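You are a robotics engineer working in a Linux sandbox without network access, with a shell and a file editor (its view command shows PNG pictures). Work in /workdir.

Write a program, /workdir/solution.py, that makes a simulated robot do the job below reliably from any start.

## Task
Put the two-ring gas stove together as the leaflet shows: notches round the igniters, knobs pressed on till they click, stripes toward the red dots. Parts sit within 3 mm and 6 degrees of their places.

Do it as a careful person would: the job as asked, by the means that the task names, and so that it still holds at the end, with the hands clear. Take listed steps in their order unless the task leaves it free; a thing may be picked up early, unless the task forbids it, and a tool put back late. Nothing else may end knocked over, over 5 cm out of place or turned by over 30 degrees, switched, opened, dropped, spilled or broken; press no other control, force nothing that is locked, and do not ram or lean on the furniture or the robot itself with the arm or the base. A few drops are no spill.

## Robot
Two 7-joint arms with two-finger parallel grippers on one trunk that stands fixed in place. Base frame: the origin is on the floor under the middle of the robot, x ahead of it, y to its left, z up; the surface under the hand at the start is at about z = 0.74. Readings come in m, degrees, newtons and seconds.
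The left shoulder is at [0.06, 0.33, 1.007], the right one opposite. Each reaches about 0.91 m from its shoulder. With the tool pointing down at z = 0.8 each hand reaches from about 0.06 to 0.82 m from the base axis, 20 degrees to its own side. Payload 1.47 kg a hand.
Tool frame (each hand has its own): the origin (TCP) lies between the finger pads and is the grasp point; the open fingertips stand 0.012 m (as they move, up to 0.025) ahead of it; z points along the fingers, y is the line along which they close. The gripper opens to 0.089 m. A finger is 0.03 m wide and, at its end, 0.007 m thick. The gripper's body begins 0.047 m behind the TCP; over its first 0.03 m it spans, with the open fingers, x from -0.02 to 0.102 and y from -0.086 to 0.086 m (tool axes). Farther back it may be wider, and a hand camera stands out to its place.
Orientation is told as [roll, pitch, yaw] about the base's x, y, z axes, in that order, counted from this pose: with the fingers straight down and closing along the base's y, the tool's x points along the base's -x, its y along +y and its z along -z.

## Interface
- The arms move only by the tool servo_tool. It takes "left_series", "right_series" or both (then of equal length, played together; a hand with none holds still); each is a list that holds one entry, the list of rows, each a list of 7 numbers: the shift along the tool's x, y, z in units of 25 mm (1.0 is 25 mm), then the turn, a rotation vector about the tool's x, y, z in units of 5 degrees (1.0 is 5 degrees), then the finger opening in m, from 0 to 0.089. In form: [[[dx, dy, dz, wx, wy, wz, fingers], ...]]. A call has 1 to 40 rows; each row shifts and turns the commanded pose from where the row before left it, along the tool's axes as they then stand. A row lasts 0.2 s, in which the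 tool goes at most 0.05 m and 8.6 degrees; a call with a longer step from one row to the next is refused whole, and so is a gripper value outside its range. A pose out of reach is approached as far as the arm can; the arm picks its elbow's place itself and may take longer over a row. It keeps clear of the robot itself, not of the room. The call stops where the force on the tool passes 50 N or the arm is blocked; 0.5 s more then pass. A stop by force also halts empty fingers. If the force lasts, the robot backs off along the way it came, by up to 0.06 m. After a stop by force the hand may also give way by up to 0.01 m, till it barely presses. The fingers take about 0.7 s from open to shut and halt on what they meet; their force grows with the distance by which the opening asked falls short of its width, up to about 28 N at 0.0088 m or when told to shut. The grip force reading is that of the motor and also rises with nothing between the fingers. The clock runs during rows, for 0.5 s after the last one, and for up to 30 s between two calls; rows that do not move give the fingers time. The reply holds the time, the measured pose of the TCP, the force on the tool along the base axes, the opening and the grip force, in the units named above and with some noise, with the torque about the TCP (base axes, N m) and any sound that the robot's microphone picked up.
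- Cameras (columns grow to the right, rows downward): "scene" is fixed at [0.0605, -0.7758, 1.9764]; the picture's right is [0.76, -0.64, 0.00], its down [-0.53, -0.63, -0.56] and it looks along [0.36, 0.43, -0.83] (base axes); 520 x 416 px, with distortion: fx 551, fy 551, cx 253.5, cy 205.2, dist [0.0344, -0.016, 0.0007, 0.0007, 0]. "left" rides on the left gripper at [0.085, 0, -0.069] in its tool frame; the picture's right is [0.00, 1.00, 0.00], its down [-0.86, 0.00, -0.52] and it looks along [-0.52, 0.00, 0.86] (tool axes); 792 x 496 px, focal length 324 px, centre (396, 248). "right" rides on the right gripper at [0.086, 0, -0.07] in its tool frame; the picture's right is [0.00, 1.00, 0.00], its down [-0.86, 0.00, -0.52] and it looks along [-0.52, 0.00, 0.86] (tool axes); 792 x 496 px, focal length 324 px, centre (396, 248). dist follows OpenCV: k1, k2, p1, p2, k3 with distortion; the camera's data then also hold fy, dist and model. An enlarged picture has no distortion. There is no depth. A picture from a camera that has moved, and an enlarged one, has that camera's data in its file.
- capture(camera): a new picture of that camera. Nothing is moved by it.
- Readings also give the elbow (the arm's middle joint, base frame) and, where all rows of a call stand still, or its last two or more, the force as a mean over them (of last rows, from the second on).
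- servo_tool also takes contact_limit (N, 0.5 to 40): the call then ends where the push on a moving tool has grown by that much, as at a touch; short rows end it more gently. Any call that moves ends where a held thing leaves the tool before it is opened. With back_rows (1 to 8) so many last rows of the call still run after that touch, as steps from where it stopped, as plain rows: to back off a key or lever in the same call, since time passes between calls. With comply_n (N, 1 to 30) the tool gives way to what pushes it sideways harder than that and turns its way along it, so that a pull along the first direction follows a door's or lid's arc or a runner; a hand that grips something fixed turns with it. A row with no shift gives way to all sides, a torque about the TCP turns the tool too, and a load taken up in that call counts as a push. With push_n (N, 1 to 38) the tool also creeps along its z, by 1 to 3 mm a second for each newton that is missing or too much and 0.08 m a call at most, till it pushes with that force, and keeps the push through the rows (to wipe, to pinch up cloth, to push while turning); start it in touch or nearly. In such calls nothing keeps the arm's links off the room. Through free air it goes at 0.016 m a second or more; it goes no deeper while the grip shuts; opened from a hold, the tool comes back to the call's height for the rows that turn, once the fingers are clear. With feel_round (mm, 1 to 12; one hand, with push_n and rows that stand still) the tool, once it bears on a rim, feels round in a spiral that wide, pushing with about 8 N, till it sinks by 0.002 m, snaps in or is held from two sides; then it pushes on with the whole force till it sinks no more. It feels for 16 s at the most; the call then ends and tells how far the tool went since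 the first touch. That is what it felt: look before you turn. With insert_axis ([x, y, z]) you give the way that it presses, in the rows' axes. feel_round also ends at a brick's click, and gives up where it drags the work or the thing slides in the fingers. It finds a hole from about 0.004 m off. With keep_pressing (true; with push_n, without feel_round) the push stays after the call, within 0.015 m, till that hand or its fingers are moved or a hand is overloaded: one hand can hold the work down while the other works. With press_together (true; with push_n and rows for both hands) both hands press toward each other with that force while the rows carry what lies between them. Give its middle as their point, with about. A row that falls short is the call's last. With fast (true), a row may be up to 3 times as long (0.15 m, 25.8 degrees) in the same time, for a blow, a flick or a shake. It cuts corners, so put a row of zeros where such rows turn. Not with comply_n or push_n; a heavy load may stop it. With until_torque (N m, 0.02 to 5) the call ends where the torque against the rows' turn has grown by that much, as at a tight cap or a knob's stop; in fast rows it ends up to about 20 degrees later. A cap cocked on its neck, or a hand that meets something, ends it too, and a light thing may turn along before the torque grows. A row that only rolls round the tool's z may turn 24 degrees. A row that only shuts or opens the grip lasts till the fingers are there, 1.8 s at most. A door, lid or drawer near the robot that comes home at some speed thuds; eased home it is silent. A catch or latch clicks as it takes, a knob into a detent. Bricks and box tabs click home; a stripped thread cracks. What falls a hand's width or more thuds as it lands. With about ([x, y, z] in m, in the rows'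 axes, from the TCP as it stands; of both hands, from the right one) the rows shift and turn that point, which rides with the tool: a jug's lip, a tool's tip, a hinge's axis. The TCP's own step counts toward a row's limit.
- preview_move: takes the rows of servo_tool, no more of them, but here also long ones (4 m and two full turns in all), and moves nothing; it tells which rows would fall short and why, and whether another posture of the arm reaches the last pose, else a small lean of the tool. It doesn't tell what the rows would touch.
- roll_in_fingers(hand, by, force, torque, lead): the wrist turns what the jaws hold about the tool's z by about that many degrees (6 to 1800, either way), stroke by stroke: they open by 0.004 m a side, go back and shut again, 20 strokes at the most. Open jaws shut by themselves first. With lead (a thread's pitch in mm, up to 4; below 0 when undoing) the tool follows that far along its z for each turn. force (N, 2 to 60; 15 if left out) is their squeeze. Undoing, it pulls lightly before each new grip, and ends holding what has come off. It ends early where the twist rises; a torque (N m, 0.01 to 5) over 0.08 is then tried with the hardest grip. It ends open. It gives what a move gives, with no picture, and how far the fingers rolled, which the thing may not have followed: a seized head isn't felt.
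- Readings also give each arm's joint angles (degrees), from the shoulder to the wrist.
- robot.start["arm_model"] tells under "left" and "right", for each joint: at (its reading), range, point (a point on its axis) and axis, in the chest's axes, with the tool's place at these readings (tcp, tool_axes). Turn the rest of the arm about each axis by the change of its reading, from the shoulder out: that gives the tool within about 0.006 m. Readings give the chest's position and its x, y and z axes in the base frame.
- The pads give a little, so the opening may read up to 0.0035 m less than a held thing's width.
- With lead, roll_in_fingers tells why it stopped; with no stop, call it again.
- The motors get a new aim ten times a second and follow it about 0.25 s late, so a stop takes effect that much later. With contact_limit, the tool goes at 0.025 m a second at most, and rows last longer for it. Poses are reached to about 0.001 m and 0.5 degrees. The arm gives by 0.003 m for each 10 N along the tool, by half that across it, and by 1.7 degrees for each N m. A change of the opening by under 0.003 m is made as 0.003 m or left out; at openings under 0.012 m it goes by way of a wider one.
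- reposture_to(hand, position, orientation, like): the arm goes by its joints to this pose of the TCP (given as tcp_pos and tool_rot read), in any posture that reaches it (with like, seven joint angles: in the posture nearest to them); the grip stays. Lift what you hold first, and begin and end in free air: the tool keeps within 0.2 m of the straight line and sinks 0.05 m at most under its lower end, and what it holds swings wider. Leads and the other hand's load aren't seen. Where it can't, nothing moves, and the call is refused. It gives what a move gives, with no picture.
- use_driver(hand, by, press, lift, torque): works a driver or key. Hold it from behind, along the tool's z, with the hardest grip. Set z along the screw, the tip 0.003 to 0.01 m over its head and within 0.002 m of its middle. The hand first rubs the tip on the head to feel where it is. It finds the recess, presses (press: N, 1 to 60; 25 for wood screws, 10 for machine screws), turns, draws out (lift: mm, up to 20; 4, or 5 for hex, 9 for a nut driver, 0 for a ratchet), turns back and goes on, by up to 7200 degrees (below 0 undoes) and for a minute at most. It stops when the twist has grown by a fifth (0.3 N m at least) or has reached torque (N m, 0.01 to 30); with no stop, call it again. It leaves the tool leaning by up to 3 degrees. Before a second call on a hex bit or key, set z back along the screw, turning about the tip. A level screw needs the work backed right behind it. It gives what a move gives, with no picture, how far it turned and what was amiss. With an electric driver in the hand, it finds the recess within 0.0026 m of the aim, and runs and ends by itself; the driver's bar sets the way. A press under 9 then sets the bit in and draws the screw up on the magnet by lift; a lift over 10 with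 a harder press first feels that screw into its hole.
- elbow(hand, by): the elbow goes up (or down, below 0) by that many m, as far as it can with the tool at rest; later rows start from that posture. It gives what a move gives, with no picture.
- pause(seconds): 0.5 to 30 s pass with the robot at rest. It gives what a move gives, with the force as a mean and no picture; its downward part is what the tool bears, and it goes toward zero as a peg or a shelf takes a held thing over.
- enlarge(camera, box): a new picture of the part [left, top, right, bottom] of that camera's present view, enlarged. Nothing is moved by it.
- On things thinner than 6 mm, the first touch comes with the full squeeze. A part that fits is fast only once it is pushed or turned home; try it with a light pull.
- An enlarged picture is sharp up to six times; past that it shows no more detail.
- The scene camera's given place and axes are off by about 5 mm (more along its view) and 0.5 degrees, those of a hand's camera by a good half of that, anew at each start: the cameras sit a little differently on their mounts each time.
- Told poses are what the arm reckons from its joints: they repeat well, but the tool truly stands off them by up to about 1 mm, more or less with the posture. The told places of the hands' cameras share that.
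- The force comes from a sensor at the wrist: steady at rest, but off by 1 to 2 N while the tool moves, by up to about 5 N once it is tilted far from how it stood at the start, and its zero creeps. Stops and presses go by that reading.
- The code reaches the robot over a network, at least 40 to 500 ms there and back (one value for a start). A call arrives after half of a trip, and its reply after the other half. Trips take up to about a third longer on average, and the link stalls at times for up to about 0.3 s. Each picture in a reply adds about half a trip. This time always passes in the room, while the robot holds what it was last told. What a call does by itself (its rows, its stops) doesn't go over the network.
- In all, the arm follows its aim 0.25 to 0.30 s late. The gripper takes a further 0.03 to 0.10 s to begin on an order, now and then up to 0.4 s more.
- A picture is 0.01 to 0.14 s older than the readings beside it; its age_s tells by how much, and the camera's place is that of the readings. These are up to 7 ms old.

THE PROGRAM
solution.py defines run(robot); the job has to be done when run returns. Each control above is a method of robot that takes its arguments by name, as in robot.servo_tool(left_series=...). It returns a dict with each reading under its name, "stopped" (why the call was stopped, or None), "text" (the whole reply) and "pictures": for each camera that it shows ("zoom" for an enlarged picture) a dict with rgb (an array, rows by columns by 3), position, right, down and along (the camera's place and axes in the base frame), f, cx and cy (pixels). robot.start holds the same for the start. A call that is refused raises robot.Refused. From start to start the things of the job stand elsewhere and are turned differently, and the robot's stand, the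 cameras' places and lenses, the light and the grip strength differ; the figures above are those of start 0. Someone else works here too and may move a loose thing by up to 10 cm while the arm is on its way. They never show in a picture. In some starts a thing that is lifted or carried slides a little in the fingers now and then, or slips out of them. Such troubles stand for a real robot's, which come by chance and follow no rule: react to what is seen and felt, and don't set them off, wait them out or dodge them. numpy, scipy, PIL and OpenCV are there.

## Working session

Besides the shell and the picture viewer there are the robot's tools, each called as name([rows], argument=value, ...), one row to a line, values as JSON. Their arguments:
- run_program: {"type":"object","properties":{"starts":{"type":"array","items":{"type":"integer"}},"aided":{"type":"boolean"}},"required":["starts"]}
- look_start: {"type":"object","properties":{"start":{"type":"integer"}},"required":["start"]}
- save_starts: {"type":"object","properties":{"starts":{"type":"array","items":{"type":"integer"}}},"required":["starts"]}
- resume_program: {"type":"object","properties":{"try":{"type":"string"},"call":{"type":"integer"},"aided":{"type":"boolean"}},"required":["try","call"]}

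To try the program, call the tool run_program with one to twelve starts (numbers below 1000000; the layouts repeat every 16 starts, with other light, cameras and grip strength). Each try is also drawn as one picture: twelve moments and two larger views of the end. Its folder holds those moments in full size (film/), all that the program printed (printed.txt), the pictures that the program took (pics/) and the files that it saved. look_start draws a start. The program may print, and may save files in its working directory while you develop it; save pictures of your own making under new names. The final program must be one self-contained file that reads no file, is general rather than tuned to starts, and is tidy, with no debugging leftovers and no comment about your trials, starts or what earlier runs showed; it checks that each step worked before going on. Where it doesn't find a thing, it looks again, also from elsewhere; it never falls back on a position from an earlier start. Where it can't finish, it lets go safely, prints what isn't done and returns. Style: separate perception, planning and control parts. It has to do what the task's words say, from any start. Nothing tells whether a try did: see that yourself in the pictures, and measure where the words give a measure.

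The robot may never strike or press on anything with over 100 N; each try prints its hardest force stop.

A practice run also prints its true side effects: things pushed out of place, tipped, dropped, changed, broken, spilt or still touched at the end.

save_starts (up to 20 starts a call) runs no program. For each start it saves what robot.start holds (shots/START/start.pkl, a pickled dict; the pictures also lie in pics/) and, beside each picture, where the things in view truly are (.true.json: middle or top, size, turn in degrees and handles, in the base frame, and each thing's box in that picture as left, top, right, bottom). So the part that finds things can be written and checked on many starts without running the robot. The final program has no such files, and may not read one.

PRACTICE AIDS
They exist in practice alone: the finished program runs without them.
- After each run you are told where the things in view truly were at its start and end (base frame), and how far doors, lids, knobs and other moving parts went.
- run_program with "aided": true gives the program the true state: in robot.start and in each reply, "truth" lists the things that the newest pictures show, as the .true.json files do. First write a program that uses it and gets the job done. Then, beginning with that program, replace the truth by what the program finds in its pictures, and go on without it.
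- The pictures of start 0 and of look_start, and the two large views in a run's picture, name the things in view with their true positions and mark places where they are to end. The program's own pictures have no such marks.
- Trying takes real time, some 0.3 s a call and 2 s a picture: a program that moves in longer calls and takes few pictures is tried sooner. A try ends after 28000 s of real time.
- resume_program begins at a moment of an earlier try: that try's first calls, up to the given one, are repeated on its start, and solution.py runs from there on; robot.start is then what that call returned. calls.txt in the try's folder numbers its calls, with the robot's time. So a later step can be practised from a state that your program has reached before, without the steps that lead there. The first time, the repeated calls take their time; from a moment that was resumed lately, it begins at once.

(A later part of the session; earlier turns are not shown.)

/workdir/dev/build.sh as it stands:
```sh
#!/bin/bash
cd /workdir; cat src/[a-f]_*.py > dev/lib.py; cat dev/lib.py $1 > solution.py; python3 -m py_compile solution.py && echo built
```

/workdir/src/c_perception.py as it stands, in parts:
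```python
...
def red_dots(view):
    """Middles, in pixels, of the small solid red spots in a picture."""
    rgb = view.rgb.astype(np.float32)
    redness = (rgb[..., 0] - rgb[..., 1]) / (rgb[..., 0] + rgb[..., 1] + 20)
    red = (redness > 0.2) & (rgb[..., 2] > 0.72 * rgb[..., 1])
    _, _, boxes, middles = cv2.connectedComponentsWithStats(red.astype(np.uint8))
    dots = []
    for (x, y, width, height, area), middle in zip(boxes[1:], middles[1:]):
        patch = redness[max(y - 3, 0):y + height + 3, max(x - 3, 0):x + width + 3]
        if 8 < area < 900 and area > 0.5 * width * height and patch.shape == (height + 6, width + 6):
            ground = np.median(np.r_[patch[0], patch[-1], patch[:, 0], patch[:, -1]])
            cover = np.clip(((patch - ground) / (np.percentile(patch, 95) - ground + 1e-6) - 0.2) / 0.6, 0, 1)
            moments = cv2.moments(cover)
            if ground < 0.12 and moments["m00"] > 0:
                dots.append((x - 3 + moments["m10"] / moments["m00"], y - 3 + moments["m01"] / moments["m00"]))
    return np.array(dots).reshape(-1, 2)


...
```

```bash
cd /workdir && sed -n 155,176p src/c_perception.py && sed -i 's/    _, _, boxes, middles = cv2.connectedComponentsWithStats(red.astype(np.uint8))/    _, _, boxes, _ = cv2.connectedComponentsWithStats(red.astype(np.uint8))/; s/    for (x, y, width, height, area), middle in zip(boxes\[1:\], middles\[1:\]):/    for x, y, width, height, area in boxes[1:]:/' src/c_perception.py && sed -n 155,176p src/c_perception.py && dev/build.sh && diff solution.py bak/v6/solution.py; ls bak/v6; python3 -m pyflakes solution.py 2>&1 | head
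```

```text
# ---- the stove, and the cameras' places on their mounts

def red_dots(view):
    """Middles, in pixels, of the small solid red spots in a picture."""
    rgb = view.rgb.astype(np.float32)
    redness = (rgb[..., 0] - rgb[..., 1]) / (rgb[..., 0] + rgb[..., 1] + 20)
    red = (redness > 0.2) & (rgb[..., 2] > 0.72 * rgb[..., 1])
    _, _, boxes, middles = cv2.connectedComponentsWithStats(red.astype(np.uint8))
    dots = []
    for (x, y, width, height, area), middle in zip(boxes[1:], middles[1:]):
        patch = redness[max(y - 3, 0):y + height + 3, max(x - 3, 0):x + width + 3]
        if 8 < area < 900 and area > 0.5 * width * height and patch.shape == (height + 6, width + 6):
            ground = np.median(np.r_[patch[0], patch[-1], patch[:, 0], patch[:, -1]])
            cover = np.clip(((patch - ground) / (np.percentile(patch, 95) - ground + 1e-6) - 0.2) / 0.6, 0, 1)
            moments = cv2.moments(cover)
            if ground < 0.12 and moments["m00"] > 0:
                dots.append((x - 3 + moments["m10"] / moments["m00"], y - 3 + moments["m01"] / moments["m00"]))
    return np.array(dots).reshape(-1, 2)


def find_stove(views):

# ---- the stove, and the cameras' places on their mounts

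def red_dots(view):
    """Middles, in pixels, of the small solid red spots in a picture."""
    rgb = view.rgb.astype(np.float32)
    redness = (rgb[..., 0] - rgb[..., 1]) / (rgb[..., 0] + rgb[..., 1] + 20)
    red = (redness > 0.2) & (rgb[..., 2] > 0.72 * rgb[..., 1])
    _, _, boxes, _ = cv2.connectedComponentsWithStats(red.astype(np.uint8))
    dots = []
    for x, y, width, height, area in boxes[1:]:
        patch = redness[max(y - 3, 0):y + height + 3, max(x - 3, 0):x + width + 3]
        if 8 < area < 900 and area > 0.5 * width * height and patch.shape == (height + 6, width + 6):
            ground = np.median(np.r_[patch[0], patch[-1], patch[:, 0], patch[:, -1]])
            cover = np.clip(((patch - ground) / (np.percentile(patch, 95) - ground + 1e-6) - 0.2) / 0.6, 0, 1)
            moments = cv2.moments(cover)
            if ground < 0.12 and moments["m00"] > 0:
                dots.append((x - 3 + moments["m10"] / moments["m00"], y - 3 + moments["m01"] / moments["m00"]))
    return np.array(dots).reshape(-1, 2)


def find_stove(views):
built
a_geometry.py
b_shapes.py
c_perception.py
d_planning.py
e_control.py
f_job.py
python3.13: No module named pyflakesdiff: bak/v6/solution.py: No such file or directory
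```

```bash
cd /workdir && sed -n 1,420p solution.py
```

```text
"""Put a two-ring gas stove together, in the order of its leaflet.

Parts of this file: geometry, shapes of the things, perception, planning, control, and the job.
Poses are 4x4 matrices in the base frame; lengths are in m and angles in degrees, except in the
tables of shapes, which are in mm.
"""
import itertools
import math
from dataclasses import dataclass, field, replace
from functools import cached_property, lru_cache

import cv2
import numpy as np
from scipy.optimize import least_squares
from scipy.spatial.transform import Rotation

MM = 0.001


class Setback(Exception):
    """A step didn't work; it can be tried again after a new look."""


# The arithmetic on a picture that shows nothing of use can fail, too; a new look helps there as well.
TROUBLE = (Setback, ValueError, IndexError)


# ======================================================================================
# Geometry
# ======================================================================================

def frame(position=(0, 0, 0), rotation=np.eye(3)):
    pose = np.eye(4)
    pose[:3, :3], pose[:3, 3] = rotation, position
    return pose


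def turn(axis, degrees):
    return frame(rotation=Rotation.from_euler(axis, degrees, degrees=True).as_matrix())


def inverse(pose):
    return frame(-pose[:3, :3].T @ pose[:3, 3], pose[:3, :3].T)


def carried(pose, points):
    return np.asarray(points) @ pose[:3, :3].T + pose[:3, 3]


def moved(pose, by):
    return frame(by) @ pose


def raised(pose, by):
    return moved(pose, (0, 0, by))


def level(position, yaw=0.0):
    return frame(position) @ turn("z", yaw)


def yaw_of(pose):
    return math.degrees(math.atan2(pose[1, 0] - pose[0, 1], pose[0, 0] + pose[1, 1]))


def tilt_of(pose):
    return math.degrees(math.acos(min(1.0, pose[2, 2])))


def bearing(vector):
    return math.degrees(math.atan2(vector[1], vector[0]))


def wrapped(degrees, period=360.0):
    return (degrees + period / 2) % period - period / 2


def apart(a, b):
    """Distance between two poses, seen from above."""
    return float(np.linalg.norm(a[:2, 3] - b[:2, 3]))


def rotation_between(a, b):
    """Rotation vector, in degrees and in a's axes, that turns pose a into pose b."""
    return Rotation.from_matrix(a[:3, :3].T @ b[:3, :3]).as_rotvec(degrees=True)


def is_near(a, b, distance, degrees):
    return math.dist(a[:3, 3], b[:3, 3]) < distance and np.linalg.norm(rotation_between(a, b)) < degrees


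def circle(radius, count):
    angles = np.linspace(0, 2 * np.pi, count, endpoint=False)
    return radius * np.c_[np.cos(angles), np.sin(angles), np.zeros(count)]


def halfway(a, b):
    return level((a[:3, 3] + b[:3, 3]) / 2, yaw_of(a) + wrapped(yaw_of(b) - yaw_of(a)) / 2)


FINGERS_DOWN = frame(rotation=np.diag([-1.0, 1.0, -1.0]))


def tool_pose(position, yaw, pitch=0.0):
    """The tool pointing down, then pitched about its closing line (camera side up) and yawed."""
    return level(position, yaw) @ turn("y", pitch) @ FINGERS_DOWN


# ======================================================================================
# Shapes: edges to look for, and solids that hide things and must not be hit
# ======================================================================================

class Shape:
    """circles: (r, z[, x, y]); lines: (from, to); tubes: (inner r, outer r, z0, z1[, x, y]);
    boxes: (low corner, high corner). All in mm. Lines are the marks that show the yaw."""

    def __init__(self, circles=(), lines=(), tubes=(), boxes=(), spacing=2.5, line_spacing=2.5):
        points, tangents = [np.zeros((0, 3))], [np.zeros((0, 3))]
        for radius, z, x, y in ((*entry, 0, 0)[:4] for entry in circles):
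            outward = circle(1, max(16, int(2 * np.pi * radius / spacing)))
            points.append(radius * outward + (x, y, z))
            tangents.append(np.cross((0, 0, 1), outward))
        round_count = sum(map(len, points))
        for start, end in np.array(lines, float).reshape(-1, 2, 3):
            length = np.linalg.norm(end - start)
            count = max(2, int(length / line_spacing))
            points.append(start + np.outer((np.arange(count) + 0.5) / count, end - start))
            tangents.append(np.tile((end - start) / length, (count, 1)))
        self.points, self.tangents = np.vstack(points) * MM, np.vstack(tangents)
        self.is_mark = np.arange(len(self.points)) >= round_count
        self.tubes = np.array([(*tube, 0, 0)[:6] for tube in tubes], float).reshape(-1, 6) * MM
        self.boxes = np.array(boxes, float).reshape(-1, 2, 3) * MM

    @cached_property
    def probes(self):
        """The points that are tested against other solids."""
        return np.vstack([self.points, *(list(itertools.product(*np.linspace(*box, 3).T)) for box in self.boxes)])

    @cached_property
    def filling(self):
        """Points spread evenly through the solids."""
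        points = np.random.default_rng(0).uniform(self.probes.min(0), self.probes.max(0), (4000, 3))
        return points[self.distance(points) < 0][:200]

    @cached_property
    def middle(self):
        return (self.probes.min(0) + self.probes.max(0)) / 2

    @cached_property
    def radius(self):
        return float(np.linalg.norm(self.probes - self.middle, axis=1).max())

    def distance(self, points):
        """Distance from points, in the shape's frame, to the nearest solid; below 0 inside."""
        nearest = np.full(points.shape[:-1], np.inf)
        gaps = [np.maximum(low - points, points - high) for low, high in self.boxes]
        for inner, outer, z0, z1, x, y in self.tubes:
            r, z = np.hypot(points[..., 0] - x, points[..., 1] - y), points[..., 2]
            radial = np.maximum(r - outer, inner - r) if inner else r - outer
            gaps.append(np.stack([radial, np.maximum(z0 - z, z - z1)], -1))
        for gap in gaps:
            outside = np.linalg.norm(np.maximum(gap, 0), axis=-1)
            nearest = np.minimum(nearest, outside + np.minimum(gap.max(-1), 0))
        return nearest

    def top(self, points):
        """The height of the solids over each point; minus infinity beside them and at a box's rounded brim."""
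        heights = np.full(points.shape[:-1], -np.inf)
        for low, high in self.boxes:
            over = ((points > low + 4 * MM) & (points < high - 4 * MM))[..., :2].all(-1)
            heights[over] = np.maximum(heights[over], high[2])
        for inner, outer, _, z1, x, y in self.tubes:
            r = np.hypot(points[..., 0] - x, points[..., 1] - y)
            over = (r >= inner) & (r < outer)
            heights[over] = np.maximum(heights[over], z1)
        return heights

    def hides(self, points, eye, skin):
        """Which points the solids, grown by skin, hide from the eye (all in the shape's frame)."""
        rays = eye - points
        rays[np.abs(rays) < 1e-9] = 1e-9
        first = 1.2 * MM / np.linalg.norm(rays, axis=1)
        hidden = np.zeros(len(points), bool)
        for low, high in self.boxes:
            a, b = (low - skin - points) / rays, (high + skin - points) / rays
            hidden |= np.maximum(np.minimum(a, b).max(1), first) < np.minimum(np.maximum(a, b).min(1), 1)
        for inner, outer, z0, z1, x, y in self.tubes:
            a, b = (z0 - skin - points[:, 2]) / rays[:, 2], (z1 + skin - points[:, 2]) / rays[:, 2]
            enter, leave = np.maximum(np.minimum(a, b), first), np.minimum(np.maximum(a, b), 1)
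            start, way = points[:, :2] - (x, y), rays[:, :2]
            closest = np.clip(-(start * way).sum(1) / (way * way).sum(1), enter, leave)
            radii = np.array([np.linalg.norm(start + way * t[:, None], axis=1) for t in (enter, leave, closest)])
            hidden |= (enter < leave) & (radii.min(0) < outer + skin) & (radii.max(0) > inner - skin)
        return hidden


def outline(x0, x1, y0, y1, z):
    corners = [(x0, y0, z), (x1, y0, z), (x1, y1, z), (x0, y1, z)]
    return list(zip(corners, corners[1:] + corners[:1]))


def quartered(pairs):
    """Pairs of points, repeated in the four quarter turns about z."""
    turns = [turn("z", 90 * i)[:3, :3] for i in range(4)]
    return [np.array(pair) @ rotation.T for pair in pairs for rotation in turns]


def dish_shape():
    return Shape(circles=[(58, 13), (55.85, 13), (31.9, 2), (53, 2)], spacing=4,
                 tubes=[(31.9, 55.85, 0, 2), (55.85, 58, 3, 13)])


def head_shape(radius, spigot, bore, notch):
    rim = radius - 0.7
    shape = Shape(circles=[(radius, 0.4), (radius - 0.25, 12), (spigot - 0.1, 12), (spigot - 0.1, 16.7), (bore, 17)],
                  lines=[((notch, -3.5, 12), (notch, 3.5, 12))]
                  + [((notch, y, 12), (rim, y, 12)) for y in (-3.5, 3.5)], line_spacing=0.5,
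                  tubes=[(bore, radius, 0, 12), (bore, spigot, 12, 17)])
    keep = shape.is_mark | (shape.points[:, 0] < notch * MM) | (np.abs(shape.points[:, 1]) > 4 * MM)
    shape.points, shape.tangents, shape.is_mark = shape.points[keep], shape.tangents[keep], shape.is_mark[keep]
    return shape


def ring_shape(radius, bore):
    return Shape(circles=[(radius, 11), (radius, 0), (bore + 1, 11), (bore, 10), (bore, 1)], spacing=2,
                 tubes=[(bore, radius, 0, 11)])


def lid_shape(radius):
    return Shape(circles=[(radius, 0), (radius, 6.8), (radius - 2.3, 0), (radius - 3.55, 0.4)], spacing=1.5,
                 tubes=[(0, radius, 0, 6.8)])


def support_shape():
    arm = [((32, y, z), (66, y, z)) for y in (-1.9, 1.9) for z in (38, 46)]
    post = [((x, y, 9), (x, y, top)) for y in (-1.9, 1.9) for x, top in ((60, 38), (66, 46))]
    prongs = quartered([((32, -1.9, 38), (66, 1.9, 46)), ((60, -1.9, 8), (66, 1.9, 38))])
    return Shape(circles=[(63.9, 0), (63.9, 8), (60.1, 8), (60.1, 0)], lines=quartered(arm + post), spacing=5,
                 line_spacing=4, tubes=[(60.1, 63.9, 0, 8)], boxes=[(p.min(0), p.max(0)) for p in prongs])


def knob_shape():
    foot = [((-14, y, 13), (14, y, 13)) for y in (-5.5, 5.5)]
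    return Shape(circles=[(16.9, 0), (16.9, 12.5), (3.6, 0)], spacing=1.5, line_spacing=1.5,
                 lines=outline(2, 15, -1.5, 1.5, 26) + outline(-15.7, 15.7, -5.2, 5.2, 25.3) + foot,
                 tubes=[(0, 16.9, 0, 12.6)], boxes=[((-15.7, -5.2, 12.6), (15.7, 5.2, 25.3))])


def seat_shape(spigot, igniter):
    """A burner's seat on the stove; the igniter stands on its -x side."""
    return Shape(circles=[(30.9, 0), (30.9, 2), (29.3, 3.5), (spigot, 3.5), (spigot, 12), (spigot - 0.6, 12.5),
                          (spigot - 4, 12.2), (2.2, 18, -igniter, 0)],
                 tubes=[(0, 30.9, 0, 2), (0, 29.3, 2, 3.5), (spigot - 4, spigot, 3.5, 12.2),
                        (0, 2.2, 3.5, 18.5, -igniter, 0)])


# The stove's frame: on its top, midway between the red dots; x to the back, y to the large burner.
BURNER_Y = {"large": 93.0, "small": -93.0}
SEAT_X, STEM_X = 96.5, -25.2
STOVE_HEIGHT = 56.5
ROUGH_TABLE_HEIGHT = 0.74
DOTS = np.array([(0, y, 0) for y in BURNER_Y.values()]) * MM
STOVE = Shape(circles=[(r, z, x, y) for y in BURNER_Y.values()
                       for r, z, x in ((30.9, 2, SEAT_X), (9, 2, STEM_X), (4, 0, 0))],
              lines=outline(-55, 201, -188, 188, -1), line_spacing=12,
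              boxes=[((-57, -190, -STOVE_HEIGHT), (203, 190, 0)), ((203, -140, -45), (218, -110, -15))])
SEATS = {"large": seat_shape(12, 26.7), "small": seat_shape(8, 21.2)}
STEM = Shape(circles=[(9, 0), (9, 2), (3, 2), (3, 13.2), (2.1, 14.4), (4, 0, -STEM_X, 0)], spacing=1,
             tubes=[(0, 9, 0, 2), (0, 3, 2, 13.4)])
BOARD = Shape(lines=outline(-165, 165, -122.5, 122.5, 8.8), line_spacing=4,
              boxes=[((-165, -122.5, 0), (165, 122.5, 8.8))])
BOARD_HEIGHT = 8.8 * MM
TABLE = Shape(boxes=[((0, -2000, -40), (2000, 2000, 0))])
WALL = Shape(boxes=[((-10, -2000, 0), (500, 2000, 2500))])
# The leaflet leans back on a stand; its frame is at the middle of its front foot.
LEAFLET = Shape(lines=[((-6, y, 0), (90, y, 270)) for y in (-216, 216)] + [((90, -216, 270), (90, 216, 270))],
                line_spacing=10, boxes=[((16 * i - 6, -216, 44 * i), (193, 216, 44 * i + 50)) for i in range(6)])


# Ways in which a part can come to lie, each as the tilts to try.
FLAT, LEANING, ON_ITS_SIDE, OVERTURNED = (0,), (16, 32), (90,), (131, 148, 164, 180)
TIPPED = 55.0


@dataclass(frozen=True, eq=False)
class Kind:
    """A kind of part. period: the turn after which it looks the same (0 if round); seat: the height of its
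    foot over the stove's top once it is in place; sink: how far it goes down into or over what takes it;
    usual_match: the share of its edges that a picture shows as a rule; lies: how it can lie after a fall."""
    name: str
    shape: Shape
    finish: str
    period: float
    seat: float
    sink: float
    usual_match: float
    lies: tuple = (FLAT, LEANING, ON_ITS_SIDE, OVERTURNED)


DISH = Kind("drip dish", dish_shape(), "metal", 0, 0, 4 * MM, 0.64, (FLAT, LEANING))
HEADS = {size: Kind(f"{size} burner head", head_shape(*radii), "metal", 360, 3.5 * MM, 15 * MM, 0.55)
         for size, radii in (("large", (28.8, 15.9, 12.7, 23.6)), ("small", (23.4, 11.9, 8.7, 17.7)))}
RINGS = {size: Kind(f"{size} flame ring", ring_shape(*radii), "brass", 0, 15.5 * MM, 5 * MM, 0.67,
                    (FLAT, LEANING, ON_ITS_SIDE))
         for size, radii in (("large", (23.55, 16.6)), ("small", (18, 12.6)))}
LIDS = {size: Kind(f"{size} burner lid", lid_shape(radius), "enamel", 0, 22.3 * MM, 5 * MM, 0.72)
        for size, radius in (("large", 27.7), ("small", 22.28))}
SUPPORT = Kind("pan support", support_shape(), "enamel", 90, 0, 13 * MM, 0.54, (FLAT, LEANING))
KNOB = Kind("knob", knob_shape(), "plain", 360, 2.5 * MM, 12 * MM, 0.52)


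@dataclass(eq=False)
class Body:
    """A shape at a pose."""
    shape: Shape
    pose: np.ndarray

    def distance(self, points):
        return self.shape.distance(carried(inverse(self.pose), points))

    def top(self, points):
        """The body's height over each point, as if it stood level."""
        return self.pose[2, 3] + self.shape.top(carried(inverse(level(self.pose[:3, 3], yaw_of(self.pose))), points))


# The hand, in its tool frame.
OPEN = 0.089


def finger_tip(width):
    """How far the fingertips stand ahead of the TCP; the fingers swing on 55 mm links."""
    return math.sqrt(0.055 ** 2 - (width / 2 - 0.009) ** 2) - 0.030


def finger_boxes(width):
    gap, tip = width / 2 / MM, finger_tip(width) / MM
    finger = [((-15, gap, tip - 45), (15, gap + 7, tip)), ((-9, gap + 7, tip - 50), (9, gap + 14, tip - 8)),
              ((-18, gap, -47), (18, gap + 36, tip - 42))]
    return finger + [((low[0], -high[1], low[2]), (high[0], -low[1], high[2])) for low, high in finger]


@lru_cache
def hand_shape(width):
    """Fingers, links, camera, body and wrist; all but the fingers with some room to spare."""
    span = max(width / 2 / MM + 46, 62)
    boxes = [((-24, -span, -85), (24, span, -44)), ((50, -28, -150), (112, 28, -43)),
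             ((-65, -65, -150), (60, 65, -80))]
    return Shape(circles=[(120, -200), (120, -320)], spacing=25, boxes=finger_boxes(width) + boxes,
                 tubes=[(0, 65, -200, -150), (0, 120, -320, -200)])


# ======================================================================================
# Perception
# ======================================================================================

def sampled(image, pixels):
    """The image's values at a 2-D array of pixel positions; zero outside."""
    return cv2.remap(image, pixels.astype(np.float32), None, cv2.INTER_LINEAR)


class View:
    """A picture, the pose of its camera (x right, y down, z along) and the bodies known to be in the way."""

    def __init__(self, picture, pose, blockers=()):
        self.picture, self.pose, self.blockers = picture, pose, list(blockers)
        self.rgb, self.f = picture["rgb"], picture["f"]
        self.centre = np.array([picture["cx"], picture["cy"]]) - 0.5
        self.size = np.array(self.rgb.shape[1::-1], float)
        self._spread = {}

    def placed(self, pose):
        return View(self.picture, pose, self.blockers)

    def project(self, points):
        local = (points - self.pose[:3, 3]) @ self.pose[:3, :3]
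        depth = np.maximum(local[..., 2], 1e-3)
        return self.centre + self.f * local[..., :2] / depth[..., None], depth

    def on_plane(self, pixels, height):
        """Where the pixels' rays meet the level plane at that height."""
        flat = (np.asarray(pixels) - self.centre) / self.f
        rays = flat @ self.pose[:3, :2].T + self.pose[:3, 2]
        return self.pose[:3, 3] + rays * (height - self.pose[2, 3]) / np.minimum(rays[..., 2:], -1e-3)

    def sees(self, points, margin=1.5 * MM, others=()):
        pixels, depth = self.project(points)
        border = (margin * self.f / depth)[:, None]
        seen = ((pixels > border) & (pixels < self.size - 1 - border)).all(1)
        for body in (*self.blockers, *others):
            back = inverse(body.pose)
            skin = margin if body in self.blockers else -0.25 * MM
            seen &= ~body.shape.hides(carried(back, points), carried(back, self.pose[:3, 3]), skin)
        return seen

    def faces(self, poses):
        """Whether a round thing at each pose is seen other than edge-on, when it would match any straight edge."""
        rays = poses[..., :3, 3] - self.pose[:3, 3]
        return np.abs((rays * poses[..., :3, 2]).sum(-1)) > 0.3 * np.linalg.norm(rays, axis=-1)

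    def colours(self, points):
        return sampled(self.rgb, self.project(points)[0][None])[0].astype(float)

    @cached_property
    def white(self):
        return np.percentile(self.rgb[::4, ::4].mean(2), 80)

    @cached_property
    def edges(self):
        """Thin edges as 2-vectors with twice the gradient's angle; a distinct edge has length 1."""
        image = cv2.GaussianBlur(np.sqrt(self.rgb.astype(np.float32) + 6), (0, 0), 1.0)
        gradient = cv2.Scharr(image, -1, 1, 0) + 1j * cv2.Scharr(image, -1, 0, 1)
        doubled = (gradient ** 2).sum(2)
        strength, angle = np.abs(doubled), np.angle(doubled) / 2
        across = np.dstack([np.cos(angle), np.sin(angle)])
        grid = np.dstack(np.meshgrid(*(np.arange(n, dtype=np.float32) for n in self.size)))
        ahead, behind, *flanks = (sampled(strength, grid + across * step) for step in (1, -1, 3, -3))
        sharpness = np.maximum(np.sqrt(strength) - np.sqrt(np.minimum(*flanks)), 0) ** 2
        faint = 6 * np.median(strength[strength > 0]) + 4
        thin = np.exp(2j * angle) * ((strength >= ahead) & (strength > behind)) * sharpness / (sharpness + faint)
        return np.dstack([thin.real, thin.imag]).astype(np.float32)
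```

```bash
cd /workdir && for f in a_geometry b_shapes c_perception d_planning e_control f_job; do diff src/$f.py bak/v6/$f.py; done; sed -n 420,900p solution.py
```

```text
163c163
<     _, _, boxes, _ = cv2.connectedComponentsWithStats(red.astype(np.uint8))
---
>     _, _, boxes, middles = cv2.connectedComponentsWithStats(red.astype(np.uint8))
165c165
<     for x, y, width, height, area in boxes[1:]:
---
>     for (x, y, width, height, area), middle in zip(boxes[1:], middles[1:]):
        return np.dstack([thin.real, thin.imag]).astype(np.float32)

    def spread_edges(self, blur):
        """The edges, spread by about that many pixels."""
        sigma = 2 ** (max(0, round(2 * math.log2(blur))) / 2)
        if sigma not in self._spread:
            shrink = max(1, int(sigma / 2))
            small = cv2.resize(self.edges, None, fx=1 / shrink, fy=1 / shrink, interpolation=cv2.INTER_AREA)
            small = cv2.GaussianBlur(small, (0, 0), sigma / shrink) * (sigma * math.sqrt(2 * math.pi))
            small /= (1 + np.linalg.norm(small, axis=2, keepdims=True) ** 4) ** 0.25
            self._spread[sigma] = cv2.resize(small, None, fx=shrink, fy=shrink, interpolation=cv2.INTER_LINEAR)
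        return self._spread[sigma]

    def agreement(self, poses, points, tangents, blur):
        """For each pose, how well the edge points lie on edges of the picture: from about 0 to 1."""
        local = (inverse(self.pose) @ poses).astype(np.float32)
        rotation = local[:, :3, :3].transpose(0, 2, 1)
        places = points.astype(np.float32) @ rotation + local[:, None, :3, 3]
        ways = tangents.astype(np.float32) @ rotation
        depth = np.maximum(places[..., 2:], 1e-3)
        flat = places[..., :2] / depth
        u, v = np.moveaxis(ways[..., :2] - flat * ways[..., 2:], -1, 0)
        found = sampled(self.spread_edges(blur * self.f / float(depth.mean())), flat * self.f + self.centre)
        length = np.hypot(u, v) + 1e-6
        return -((found[..., 0] * (u * u - v * v) + found[..., 1] * 2 * u * v) / length).sum(1) / length.sum(1)


@dataclass(frozen=True)
class Doubt:
    """How far off a pose may be, in the body's own axes: sideways, up, in tilt and in yaw."""
    side: float
    up: float
    tilt: float
    yaw: float

    def sigmas(self):
        return np.array([self.side, self.side, self.up, self.tilt, self.tilt, self.yaw]) + 1e-7


def varied(body, changes):
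    """The body's pose with each change (shift, then rotation vector) made about its middle."""
    steps = np.tile(np.eye(4), (len(changes), 1, 1))
    steps[:, :3, :3] = Rotation.from_rotvec(changes[:, 3:], degrees=True).as_matrix()
    steps[:, :3, 3] = changes[:, :3] + body.shape.middle - steps[:, :3, :3] @ body.shape.middle
    return body.pose @ steps


class Matcher:
    """Scores poses near a body's by the edges that the views can see of it there."""

    def __init__(self, body, views, others=(), which=None):
        shape, self.sights = body.shape, []
        wanted = np.ones(len(shape.points), bool) if which is None else which
        for view in views:
            seen = wanted & view.sees(carried(body.pose, shape.points), others=(body, *others))
            if seen.sum() > max(7, 0.12 * wanted.sum()):
                self.sights.append((view, shape.points[seen], shape.tangents[seen]))
        self.shown = sum(len(points) for _, points, _ in self.sights)

    def __call__(self, poses, blur):
        return sum((view.agreement(poses, points, tangents, blur) * len(points) / self.shown
                    for view, points, tangents in self.sights), np.zeros(len(poses)))


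FINE = 0.35 * MM


def fitted(body, views, doubt, others=(), which=None, samples=120):
    """The pose near the body's at which its edges match the views best, and that match.
    The search is the cross-entropy method, from coarse to fine."""
    random, sigmas = np.random.default_rng(0), doubt.sigmas()
    mean, scatter = np.zeros(6), np.eye(6)
    reach = sigmas * np.array([1, 1, 1, *[math.radians(body.shape.radius)] * 3])
    coarse = max(0.45 * reach.max(), 2 * FINE)
    for blur in [*np.geomspace(coarse, FINE, 2 + int(math.log2(coarse / FINE))), FINE]:
        matcher = Matcher(Body(body.shape, varied(body, mean[None] * sigmas)[0]), views, others, which)
        scatter += np.diag(np.minimum(0.6 * blur / reach, 0.7) ** 2)
        for _ in range(4):
            tries = np.vstack([mean, random.multivariate_normal(mean, scatter, samples, method="cholesky")])
            scores = matcher(varied(body, tries * sigmas), blur) - 0.004 * (tries ** 2).sum(1)
            best = tries[np.argsort(-scores)[:samples // 7]]
            scatter = 0.3 * scatter + 0.7 * (best - mean).T @ (best - mean) / len(best)
            mean = best.mean(0)
    pose = varied(body, mean[None] * sigmas)
    return pose[0], float(matcher(pose, FINE)[0])


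# ---- the stove, and the cameras' places on their mounts

def red_dots(view):
    """Middles, in pixels, of the small solid red spots in a picture."""
    rgb = view.rgb.astype(np.float32)
    redness = (rgb[..., 0] - rgb[..., 1]) / (rgb[..., 0] + rgb[..., 1] + 20)
    red = (redness > 0.2) & (rgb[..., 2] > 0.72 * rgb[..., 1])
    _, _, boxes, _ = cv2.connectedComponentsWithStats(red.astype(np.uint8))
    dots = []
    for x, y, width, height, area in boxes[1:]:
        patch = redness[max(y - 3, 0):y + height + 3, max(x - 3, 0):x + width + 3]
        if 8 < area < 900 and area > 0.5 * width * height and patch.shape == (height + 6, width + 6):
            ground = np.median(np.r_[patch[0], patch[-1], patch[:, 0], patch[:, -1]])
            cover = np.clip(((patch - ground) / (np.percentile(patch, 95) - ground + 1e-6) - 0.2) / 0.6, 0, 1)
            moments = cv2.moments(cover)
            if ground < 0.12 and moments["m00"] > 0:
                dots.append((x - 3 + moments["m10"] / moments["m00"], y - 3 + moments["m01"] / moments["m00"]))
    return np.array(dots).reshape(-1, 2)


def find_stove(views):
    """The stove's pose, from a pair of red dots round which its outline shows; None if there is none."""
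    best, best_score = None, 0.3
    for view in views:
        eye = view.pose[:3, 3]
        for pair in itertools.permutations(view.on_plane(red_dots(view), eye[2] - 1), 2):
            large, small = eye + (pair - eye) * math.dist(*DOTS) / max(math.dist(*pair), MM)
            if abs(large[2] - STOVE_HEIGHT * MM - ROUGH_TABLE_HEIGHT) < 0.06:
                pose = level((large + small) / 2, bearing(large - small) - 90)
                score = Matcher(Body(STOVE, pose), [view])(pose[None], 2 * MM)[0]
                if score > best_score:
                    best, best_score = pose, score
    return best


def calibrated(views, mount, stove):
    """The camera's true place on the hand and the stove's pose, from views of the red dots.
    Also the mean miss that is left."""
    sightings = []
    for view in views:
        found = red_dots(view)
        for dot, expected in zip(DOTS, view.project(carried(stove, DOTS))[0]):
            gaps = np.linalg.norm(found - expected, axis=1)
            if len(found) and gaps.min() < 30:
                sightings.append((view, dot, found[gaps.argmin()]))

    def changed(values):
        shift = frame(values[:3] * MM, Rotation.from_rotvec(values[3:6], degrees=True).as_matrix())
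        return shift, stove @ level(values[6:9] * MM, values[9])

    def misses(values):
        shift, pose = changed(values)
        gaps = []
        for view, dot, seen in sightings:
            pixel, depth = view.placed(view.pose @ shift).project(carried(pose, dot))
            gaps.extend((pixel - seen) * depth / view.f / MM)
        return np.r_[np.array(gaps) / 0.35, values[:3] / 2.5, values[3:6] / 0.25, values[6:] / 20]

    values = least_squares(misses, np.zeros(10), loss="soft_l1", f_scale=2).x
    shift, pose = changed(values)
    miss = 0.35 * MM * misses(values)[:-10].std() if len(sightings) >= 8 else np.inf
    return mount @ shift, pose, miss


# ---- what else is on and by the table

class TableMap:
    """The table seen from above, put together from several views: where bare wood shows, and how light it is."""

    CELL = 3 * MM

    def __init__(self, views, height):
        self.height = height
        self.xs, self.ys = np.arange(0.1, 1.3, self.CELL), np.arange(-0.9, 0.9, self.CELL)
        self.grid = np.dstack(np.meshgrid(self.xs, self.ys, height + BOARD_HEIGHT / 2, indexing="ij"))
        woods, lights = [], []
        for view in views:
            rgb = cv2.GaussianBlur(view.rgb.astype(np.float32), (0, 0), 1)
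            warmth = (rgb[..., 0] - rgb[..., 2]) / (rgb[..., 0] + rgb[..., 2] + 10)
            wood = np.clip((warmth - np.percentile(warmth, 98) + 0.3) / 0.18, 0, 1).astype(np.float32)
            light = rgb.mean(2) / np.median(rgb.mean(2)[wood > 0.9])
            pixels = view.project(self.grid)[0]
            seen = view.sees(self.grid.reshape(-1, 3), 4 * MM).reshape(pixels.shape[:2])
            woods.append(np.where(seen, sampled(wood, pixels), -1))
            lights.append(np.where(seen, sampled(light, pixels), -1))
        self.wood, self.light = np.max(woods, 0), np.max(lights, 0)
        _, patches, sizes, _ = cv2.connectedComponentsWithStats((self.wood > 0.8).astype(np.uint8))
        top = patches == 1 + sizes[1:, cv2.CC_STAT_AREA].argmax()
        rows, columns = (np.flatnonzero(top.sum(axis) * self.CELL > 0.2) for axis in (1, 0))
        self.front, self.sides = self.xs[rows[0]], self.ys[columns[[0, -1]]]

    def _best_match(self, pattern, yaws, taken):
        """Level pose at which a pattern of wood (+) and not wood (-) fits best, off the bodies taken."""
        steps = np.arange(-90, 91) * self.CELL / MM
        x, y = np.meshgrid(steps, steps, indexing="ij")
        wood = np.where(self.wood < 0, 0, self.wood - 0.5).astype(np.float32)
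        free = np.all([body.distance(self.grid) > 0.03 for body in taken], 0)
        free &= np.outer(self.xs > self.front + 0.1, (self.ys > self.sides[0] + 0.1) & (self.ys < self.sides[1] - 0.1))
        best, best_score = None, 0.2
        for yaw in yaws:
            cos, sin = math.cos(math.radians(yaw)), math.sin(math.radians(yaw))
            kernel = pattern(cos * x + sin * y, cos * y - sin * x).astype(np.float32)
            scores = cv2.filter2D(wood, -1, kernel * 2 / np.abs(kernel).sum(), borderType=cv2.BORDER_CONSTANT) * free
            row, column = np.unravel_index(scores.argmax(), scores.shape)
            if scores[row, column] > best_score:
                best, best_score = level((self.xs[row], self.ys[column], self.height), yaw), scores[row, column]
        return best

    def _find(self, shape, pattern, yaws, taken):
        pose = self._best_match(pattern, yaws, taken)
        if pose is None:
            return []
        return [Body(shape, self._best_match(pattern, yaw_of(pose) + np.arange(-3, 3.1, 0.5), taken))]

    def furnishings(self, stove):
        """The drying boards and the leaflet."""
        def edge(outside):
            return np.clip(outside / 2, -1, 1) * (np.abs(outside) < 9)

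        def board(x, y):
            return edge(np.maximum(np.abs(x) - 165, np.abs(y) - 122.5))

        def leaflet_foot(x, y):
            return edge(-x) * (np.abs(y) < 210) + 2 * edge((np.abs(y) - 210) / 2) * (np.abs(x - 15) < 15)

        found = []
        for _ in range(2):
            found += self._find(BOARD, board, np.arange(-90, 90, 4), [stove, *found])
        return found + self._find(LEAFLET, leaflet_foot, np.arange(-40, 41, 4), [stove, *found])

    def walls(self):
        """A wall at each side of the table beyond which it is light, as a wall is and the floor isn't."""
        found = []
        for side, outward in zip(self.sides, (-1, 1)):
            beyond = self.light[:, np.abs(self.ys - side - 0.045 * outward) < 0.03]
            if (beyond > 0).any() and np.median(beyond[beyond > 0]) > 0.6:
                found.append(Body(WALL, level((0, side, 0), 90 * outward)))
        return found


# ---- the parts

SPOT_SPACING = 3 * MM


def has_finish(kind, pose, view):
    """Whether the part shows a colour that its material can have, highlights included."""
    inner, outer, low, high = kind.shape.tubes[0, :4]
    if 60 < tilt_of(pose) < 120:
        face = carried(pose, circle(outer, 32) + (0, 0, (low + high) / 2))
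    else:
        face = carried(pose, circle((inner + 3 * outer) / 4, 32) + (0, 0, high if tilt_of(pose) < 90 else low))
    face = face[view.sees(face, others=(Body(kind.shape, pose),))]
    if len(face) < 8:
        return False
    red, green, blue = np.median(view.colours(face), 0) / view.white
    light, warmth = (red + green + blue) / 3, (red - blue) / (red + blue + 0.06)
    finish = kind.finish if tilt_of(pose) < 120 else "plain"
    return {"metal": abs(warmth) < 0.15 and light > 0.33, "brass": warmth > 0.17 or (warmth > 0 and light > 0.9),
            "enamel": light < 0.72, "plain": abs(warmth) < 0.2 and light < 1.15}[finish]


def shows_by_marks(kind, pose):
    """Of a knob that has fallen over, the circles alone show too little."""
    return kind is KNOB and tilt_of(pose) > TIPPED


def postures(kind, tilts):
    """Poses with the part's middle at the origin, leaning by each of the tilts toward all sides."""
    for tilt in tilts:
        for side in np.linspace(0, 360, max(1, round(18 * math.sin(math.radians(tilt)))), endpoint=False):
            leaning = turn("z", side) @ turn("y", tilt)
            for yaw in range(0, 180, 45 if shows_by_marks(kind, leaning) else 180):
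                yield leaning @ turn("z", yaw) @ frame(-kind.shape.middle)


def thinned(things, count):
    return things[np.linspace(0, len(things) - 1, count).astype(int)]


def resting_on(spots, posture, shape):
    """The poses in which a shape in that posture comes to rest over each of the spots."""
    relief, heights = spots[..., 2].astype(np.float32), np.zeros(spots.shape[:2])
    for x, y, z in carried(posture, thinned(shape.probes, 48)):
        shift = np.float32([[1, 0, -y / SPOT_SPACING], [0, 1, -x / SPOT_SPACING]])
        heights = np.maximum(heights, cv2.warpAffine(relief, shift, relief.shape[::-1], flags=cv2.INTER_NEAREST) - z)
    poses = np.tile(posture, (relief.size, 1, 1))
    poses[:, :3, 3] += np.c_[spots.reshape(-1, 3)[:, :2], heights.ravel()]
    return poses


def likely_poses(kind, views, spots, tilts, stove):
    """The poses, resting on the spots (a grid of points), in which the part's edges show best; best first."""
    shape, count = kind.shape, spots[..., 0].size
    blur = max(1.8 * MM, 0.05 * shape.radius if max(tilts) else 0)
    sights = [np.flatnonzero(view.sees(spots.reshape(-1, 3) + shape.middle, 4 * MM, [stove])) for view in views]
    best_scores, best_poses = np.zeros(count), np.zeros((count, 4, 4))
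    for posture in postures(kind, tilts):
        poses, scores, view_counts = resting_on(spots, posture, shape), np.zeros(count), np.zeros(count)
        showing = ~shape.hides(shape.points, carried(inverse(posture), (0, 0, 1)), -0.25 * MM)
        edges = thinned(np.flatnonzero(showing & (~shape.is_mark | shows_by_marks(kind, posture))), 36)
        for view, sight in zip(views, sights):
            seen = sight[view.faces(poses[sight])]
            view_counts[seen] += 1
            for some in (seen[first:first + 4000] for first in range(0, len(seen), 4000)):
                scores[some] += view.agreement(poses[some], shape.points[edges], shape.tangents[edges], blur)
        scores /= view_counts + 0.2
        better = scores > best_scores
        best_scores[better], best_poses[better] = scores[better], poses[better]
    highest = cv2.dilate(best_scores.reshape(spots.shape[:2]), np.ones((7, 7))).ravel()
    peaks = np.flatnonzero((best_scores == highest) & (best_scores > 0.17))
    return best_poses[peaks[np.argsort(-best_scores[peaks])]]


def stripe_shows(pose, views):
    """How much lighter the knob's bar is along its stripe than along its other end."""
    stripe = np.c_[np.linspace(5, 13, 9), np.zeros(9), np.full(9, 26)] * MM
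    both = carried(pose, np.vstack([stripe, stripe * (-1, 1, 1)]))
    greys = [view.colours(both).mean(1).reshape(2, -1).mean(1) for view in views if view.sees(both).all()]
    return sum(marked - plain for marked, plain in greys)


def best_yaws(kind, pose, views, others, count):
    """The pose, turned about its axis in the ways in which the part's marks show best."""
    turned = np.array([pose @ turn("z", yaw) for yaw in np.arange(0, kind.period, 3)])
    blur = max(0.7 * MM, 0.03 * kind.shape.radius)
    scores = np.concatenate([Matcher(Body(kind.shape, group[2]), views, others, kind.shape.is_mark)(group, blur)
                             for group in turned.reshape(-1, 5, 4, 4)])
    peaks = np.flatnonzero((scores >= np.roll(scores, 1)) & (scores >= np.roll(scores, -1)))
    return turned[peaks[np.argsort(-scores[peaks])][:count]]


def measured(kind, pose, views, doubt, others=()):
    """A part's pose, from a guess with that doubt, and how well it matches the views (about 1 if well)."""
    shape, starts = kind.shape, [pose]
    if shows_by_marks(kind, pose):
        doubt = replace(doubt, yaw=min(doubt.yaw, 20))
    elif doubt.yaw > 20 and kind.period:
        pose = fitted(Body(shape, pose), views, replace(doubt, yaw=0), others, ~shape.is_mark)[0]
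        starts = best_yaws(kind, pose, views, others, 3 if kind is KNOB else 1)
        doubt = replace(doubt, yaw=6) if kind is KNOB else Doubt(min(doubt.side, 2 * MM), doubt.up, doubt.tilt / 2, 3)
    doubt = doubt if kind.period else replace(doubt, yaw=0)
    pose, score = max((fitted(Body(shape, start), views, doubt, others) for start in starts), key=lambda fit: fit[1])
    if kind is KNOB and stripe_shows(pose, views) < 0:
        pose, score = fitted(Body(shape, pose @ turn("z", 180)), views, Doubt(MM, MM, 2, 2), others)
    return pose, score / kind.usual_match


@dataclass(frozen=True, eq=False)
class Sighting:
    """A pose in which a part may lie, how well it matches, and that weighed by how much of the part shows."""
    kind: Kind
    pose: np.ndarray
    quality: float
    weight: float


def sightings(kind, views, spots, lies, fixed, count, last_seen=()):
    """Where a part may be, off the fixed bodies, with the weightiest first. It is looked for where it was
    last seen, and in each of its lies at that many of the spots."""
    def is_possible(pose):
        return (not collides(kind, pose, fixed)
                and any(has_finish(kind, pose, view) for view in nearest_views(views, kind, pose)))

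    guesses, found, stove = list(last_seen), [], next(body for body in fixed if body.shape is STOVE)
    for tilts in lies:
        guesses += itertools.islice(filter(is_possible, likely_poses(kind, views, spots, tilts, stove)), count)
    standing = [body for body in fixed if body.shape not in (TABLE, BOARD)]
    for guess in guesses:
        pose = measured(kind, guess, nearest_views(views, kind, guess), Doubt(3 * MM, 3 * MM, 8, 180), standing)[0]
        matcher = Matcher(Body(kind.shape, pose), nearest_views(views, kind, pose), standing)
        quality = matcher(pose[None], FINE)[0] / kind.usual_match
        if quality > 0.55 and not collides(kind, pose, fixed):
            found.append(Sighting(kind, pose, quality, (quality - 0.5) * matcher.shown / len(kind.shape.points)))
    return sorted(found, key=lambda sighting: -sighting.weight)


def find_parts(parts, views, spots, fixed):
    """The poses of those of the parts that are found lying about flat, at the spots or where they last were."""
    options, found = [], {}
    for kind in dict.fromkeys(part.kind for part in parts):
        poses = [part.pose for part in parts if part.kind is kind]
        options += sightings(kind, views, spots, [FLAT], fixed, len(poses) + 6, [p for p in poses if p is not None])
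    for sighting in sorted(options, key=lambda sighting: -sighting.quality):
        wanted = [part for part in parts if part.kind is sighting.kind and part not in found]
        taken = [Body(part.kind.shape, pose) for part, pose in found.items()]
        if wanted and sighting.quality > 0.6 and not collides(sighting.kind, sighting.pose, taken):
            nearest = min(wanted, key=lambda part: 1 if part.pose is None else apart(part.pose, sighting.pose))
            found[nearest] = sighting.pose
    return found


def nearest_views(views, kind, pose):
    """The three nearest of the views that face a part at that pose and show its middle."""
    middle = carried(pose, kind.shape.middle) + circle(0.012, 8)
    showing = [view for view in views if view.faces(pose) and view.sees(middle).all()]
    return sorted(showing, key=lambda view: apart(view.pose, pose))[:3]


def collides(kind, pose, bodies):
    """Whether a part there would be well inside one of the bodies, or in the place of its like."""
    shape, pose = kind.shape, raised(pose, 3 * MM)
    rounds, filling = carried(pose, shape.points[~shape.is_mark]), carried(pose, shape.filling)
    upper = rounds[rounds[:, 2] >= np.median(rounds[:, 2])]
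    near = [body for body in bodies if body.distance(carried(pose, shape.middle)) < shape.radius]
    return (any((body.distance(upper) < 0).mean() > 0.3 for body in near)
            or any(body.shape is shape and apart(pose, body.pose) < 0.02 for body in near)
            or sum((body.distance(filling) < 0).mean() for body in near if len(body.shape.tubes)) > 0.2)


# ---- what is known

@dataclass(eq=False)
class Part:
    """One of the parts, the burner that it is for, where it last was, and how the work on it has gone.
    It is located while it is known to lie there."""
    kind: Kind
    burner: str
    pose: np.ndarray = None
    located: bool = False
    done: bool = False
    tries: int = 0
    vain_searches: int = 0
    grips_tried: list = field(default_factory=list)

    def __str__(self):
        return self.kind.name if self.burner in self.kind.name else f"{self.kind.name} of the {self.burner} burner"

    @property
    def body(self):
        return Body(self.kind.shape, self.pose)


class Scene:
    """The stove, what stands round it, and the parts in the leaflet's order."""

    def __init__(self):
        self.stove = self.table_map = self.table = None
        self.furnishings, self.walls = [], []
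        steps = [dict.fromkeys(BURNER_Y, DISH), HEADS, RINGS, LIDS, dict.fromkeys(BURNER_Y, SUPPORT),
                 dict.fromkeys(BURNER_Y, KNOB)]
        self.parts = [Part(kind, burner) for step in steps for burner, kind in step.items()]

    def to_do(self):
        return [part for part in self.parts if not part.done]

    def map_table(self, stove, views):
        """Take the stove's pose, which the parts on it share, and find what stands round it."""
        for part in self.parts:
            if part.pose is not None and part.pose[2, 3] > self.stove[2, 3] - 0.01:
                part.pose = stove @ inverse(self.stove) @ part.pose
        self.stove, self.table_map = stove, TableMap(views, stove[2, 3] - STOVE_HEIGHT * MM)
        self.table = Body(TABLE, level((self.table_map.front, 0, self.table_map.height)))
        self.furnishings, self.walls = self.table_map.furnishings(Body(STOVE, stove)), self.table_map.walls()

    def find_loose_parts(self, views):
        """Find the parts that aren't in place yet. Of two alike, each burner gets the one on its side."""
        loose = self.to_do()
        fixed = self.bodies(*loose)
        found = find_parts(loose, views, self.spots(fixed), fixed)
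        for part in loose:
            part.pose, part.located = found.get(part, part.pose), part in found
        for a, b in itertools.combinations([part for part in loose if part.located], 2):
            if a.kind is b.kind and (a.pose - b.pose)[:2, 3] @ (self.place(a) - self.place(b))[:2, 3] < 0:
                a.pose, b.pose = b.pose, a.pose

    def refresh(self, view):
        """Check the loose parts that a view shows, and look nearby for any that has gone."""
        gone = [part for part in self.to_do() if part.located and nearest_views([view], part.kind, part.pose)
                and measured(part.kind, part.pose, [view], Doubt(2 * MM, 3 * MM, 5, 10))[1] < 0.75]
        for part in list(gone):
            fixed = self.bodies(*gone)
            found = find_parts([part], [view], self.spots(fixed, part.pose), fixed)
            if found:
                part.pose = found[part]
                gone.remove(part)

    def look_for(self, part, views, around=None, reach=0.0):
        """Sightings of a part that may lie any way up, on anything: round a pose, or anywhere.
        Only the weightiest one at each place is kept."""
        kind, fixed, kept = part.kind, self.bodies(part), []
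        hints = [] if around is None else [around]
        if hints and OVERTURNED in kind.lies:
            hints.append(around @ frame((0, 0, kind.shape.tubes[0, 3])) @ turn("x", 180))
        for sighting in sightings(kind, views, self.spots(fixed, around, reach), kind.lies, fixed, 6, hints):
            if all(apart(sighting.pose, other.pose) > 0.025 for other in kept):
                kept.append(sighting)
        return kept

    def confirms(self, view, part, place, tolerance):
        """Whether a close view shows the part at that place; if so, its pose is taken from the view."""
        others = self.near(Body(part.kind.shape, place), part)
        pose, match = measured(part.kind, place, [view], Doubt(tolerance / 3, 0.7 * MM, 0.5, 1.5), others)
        turned = wrapped(yaw_of(pose) - yaw_of(place), part.kind.period) if part.kind.period else 0
```

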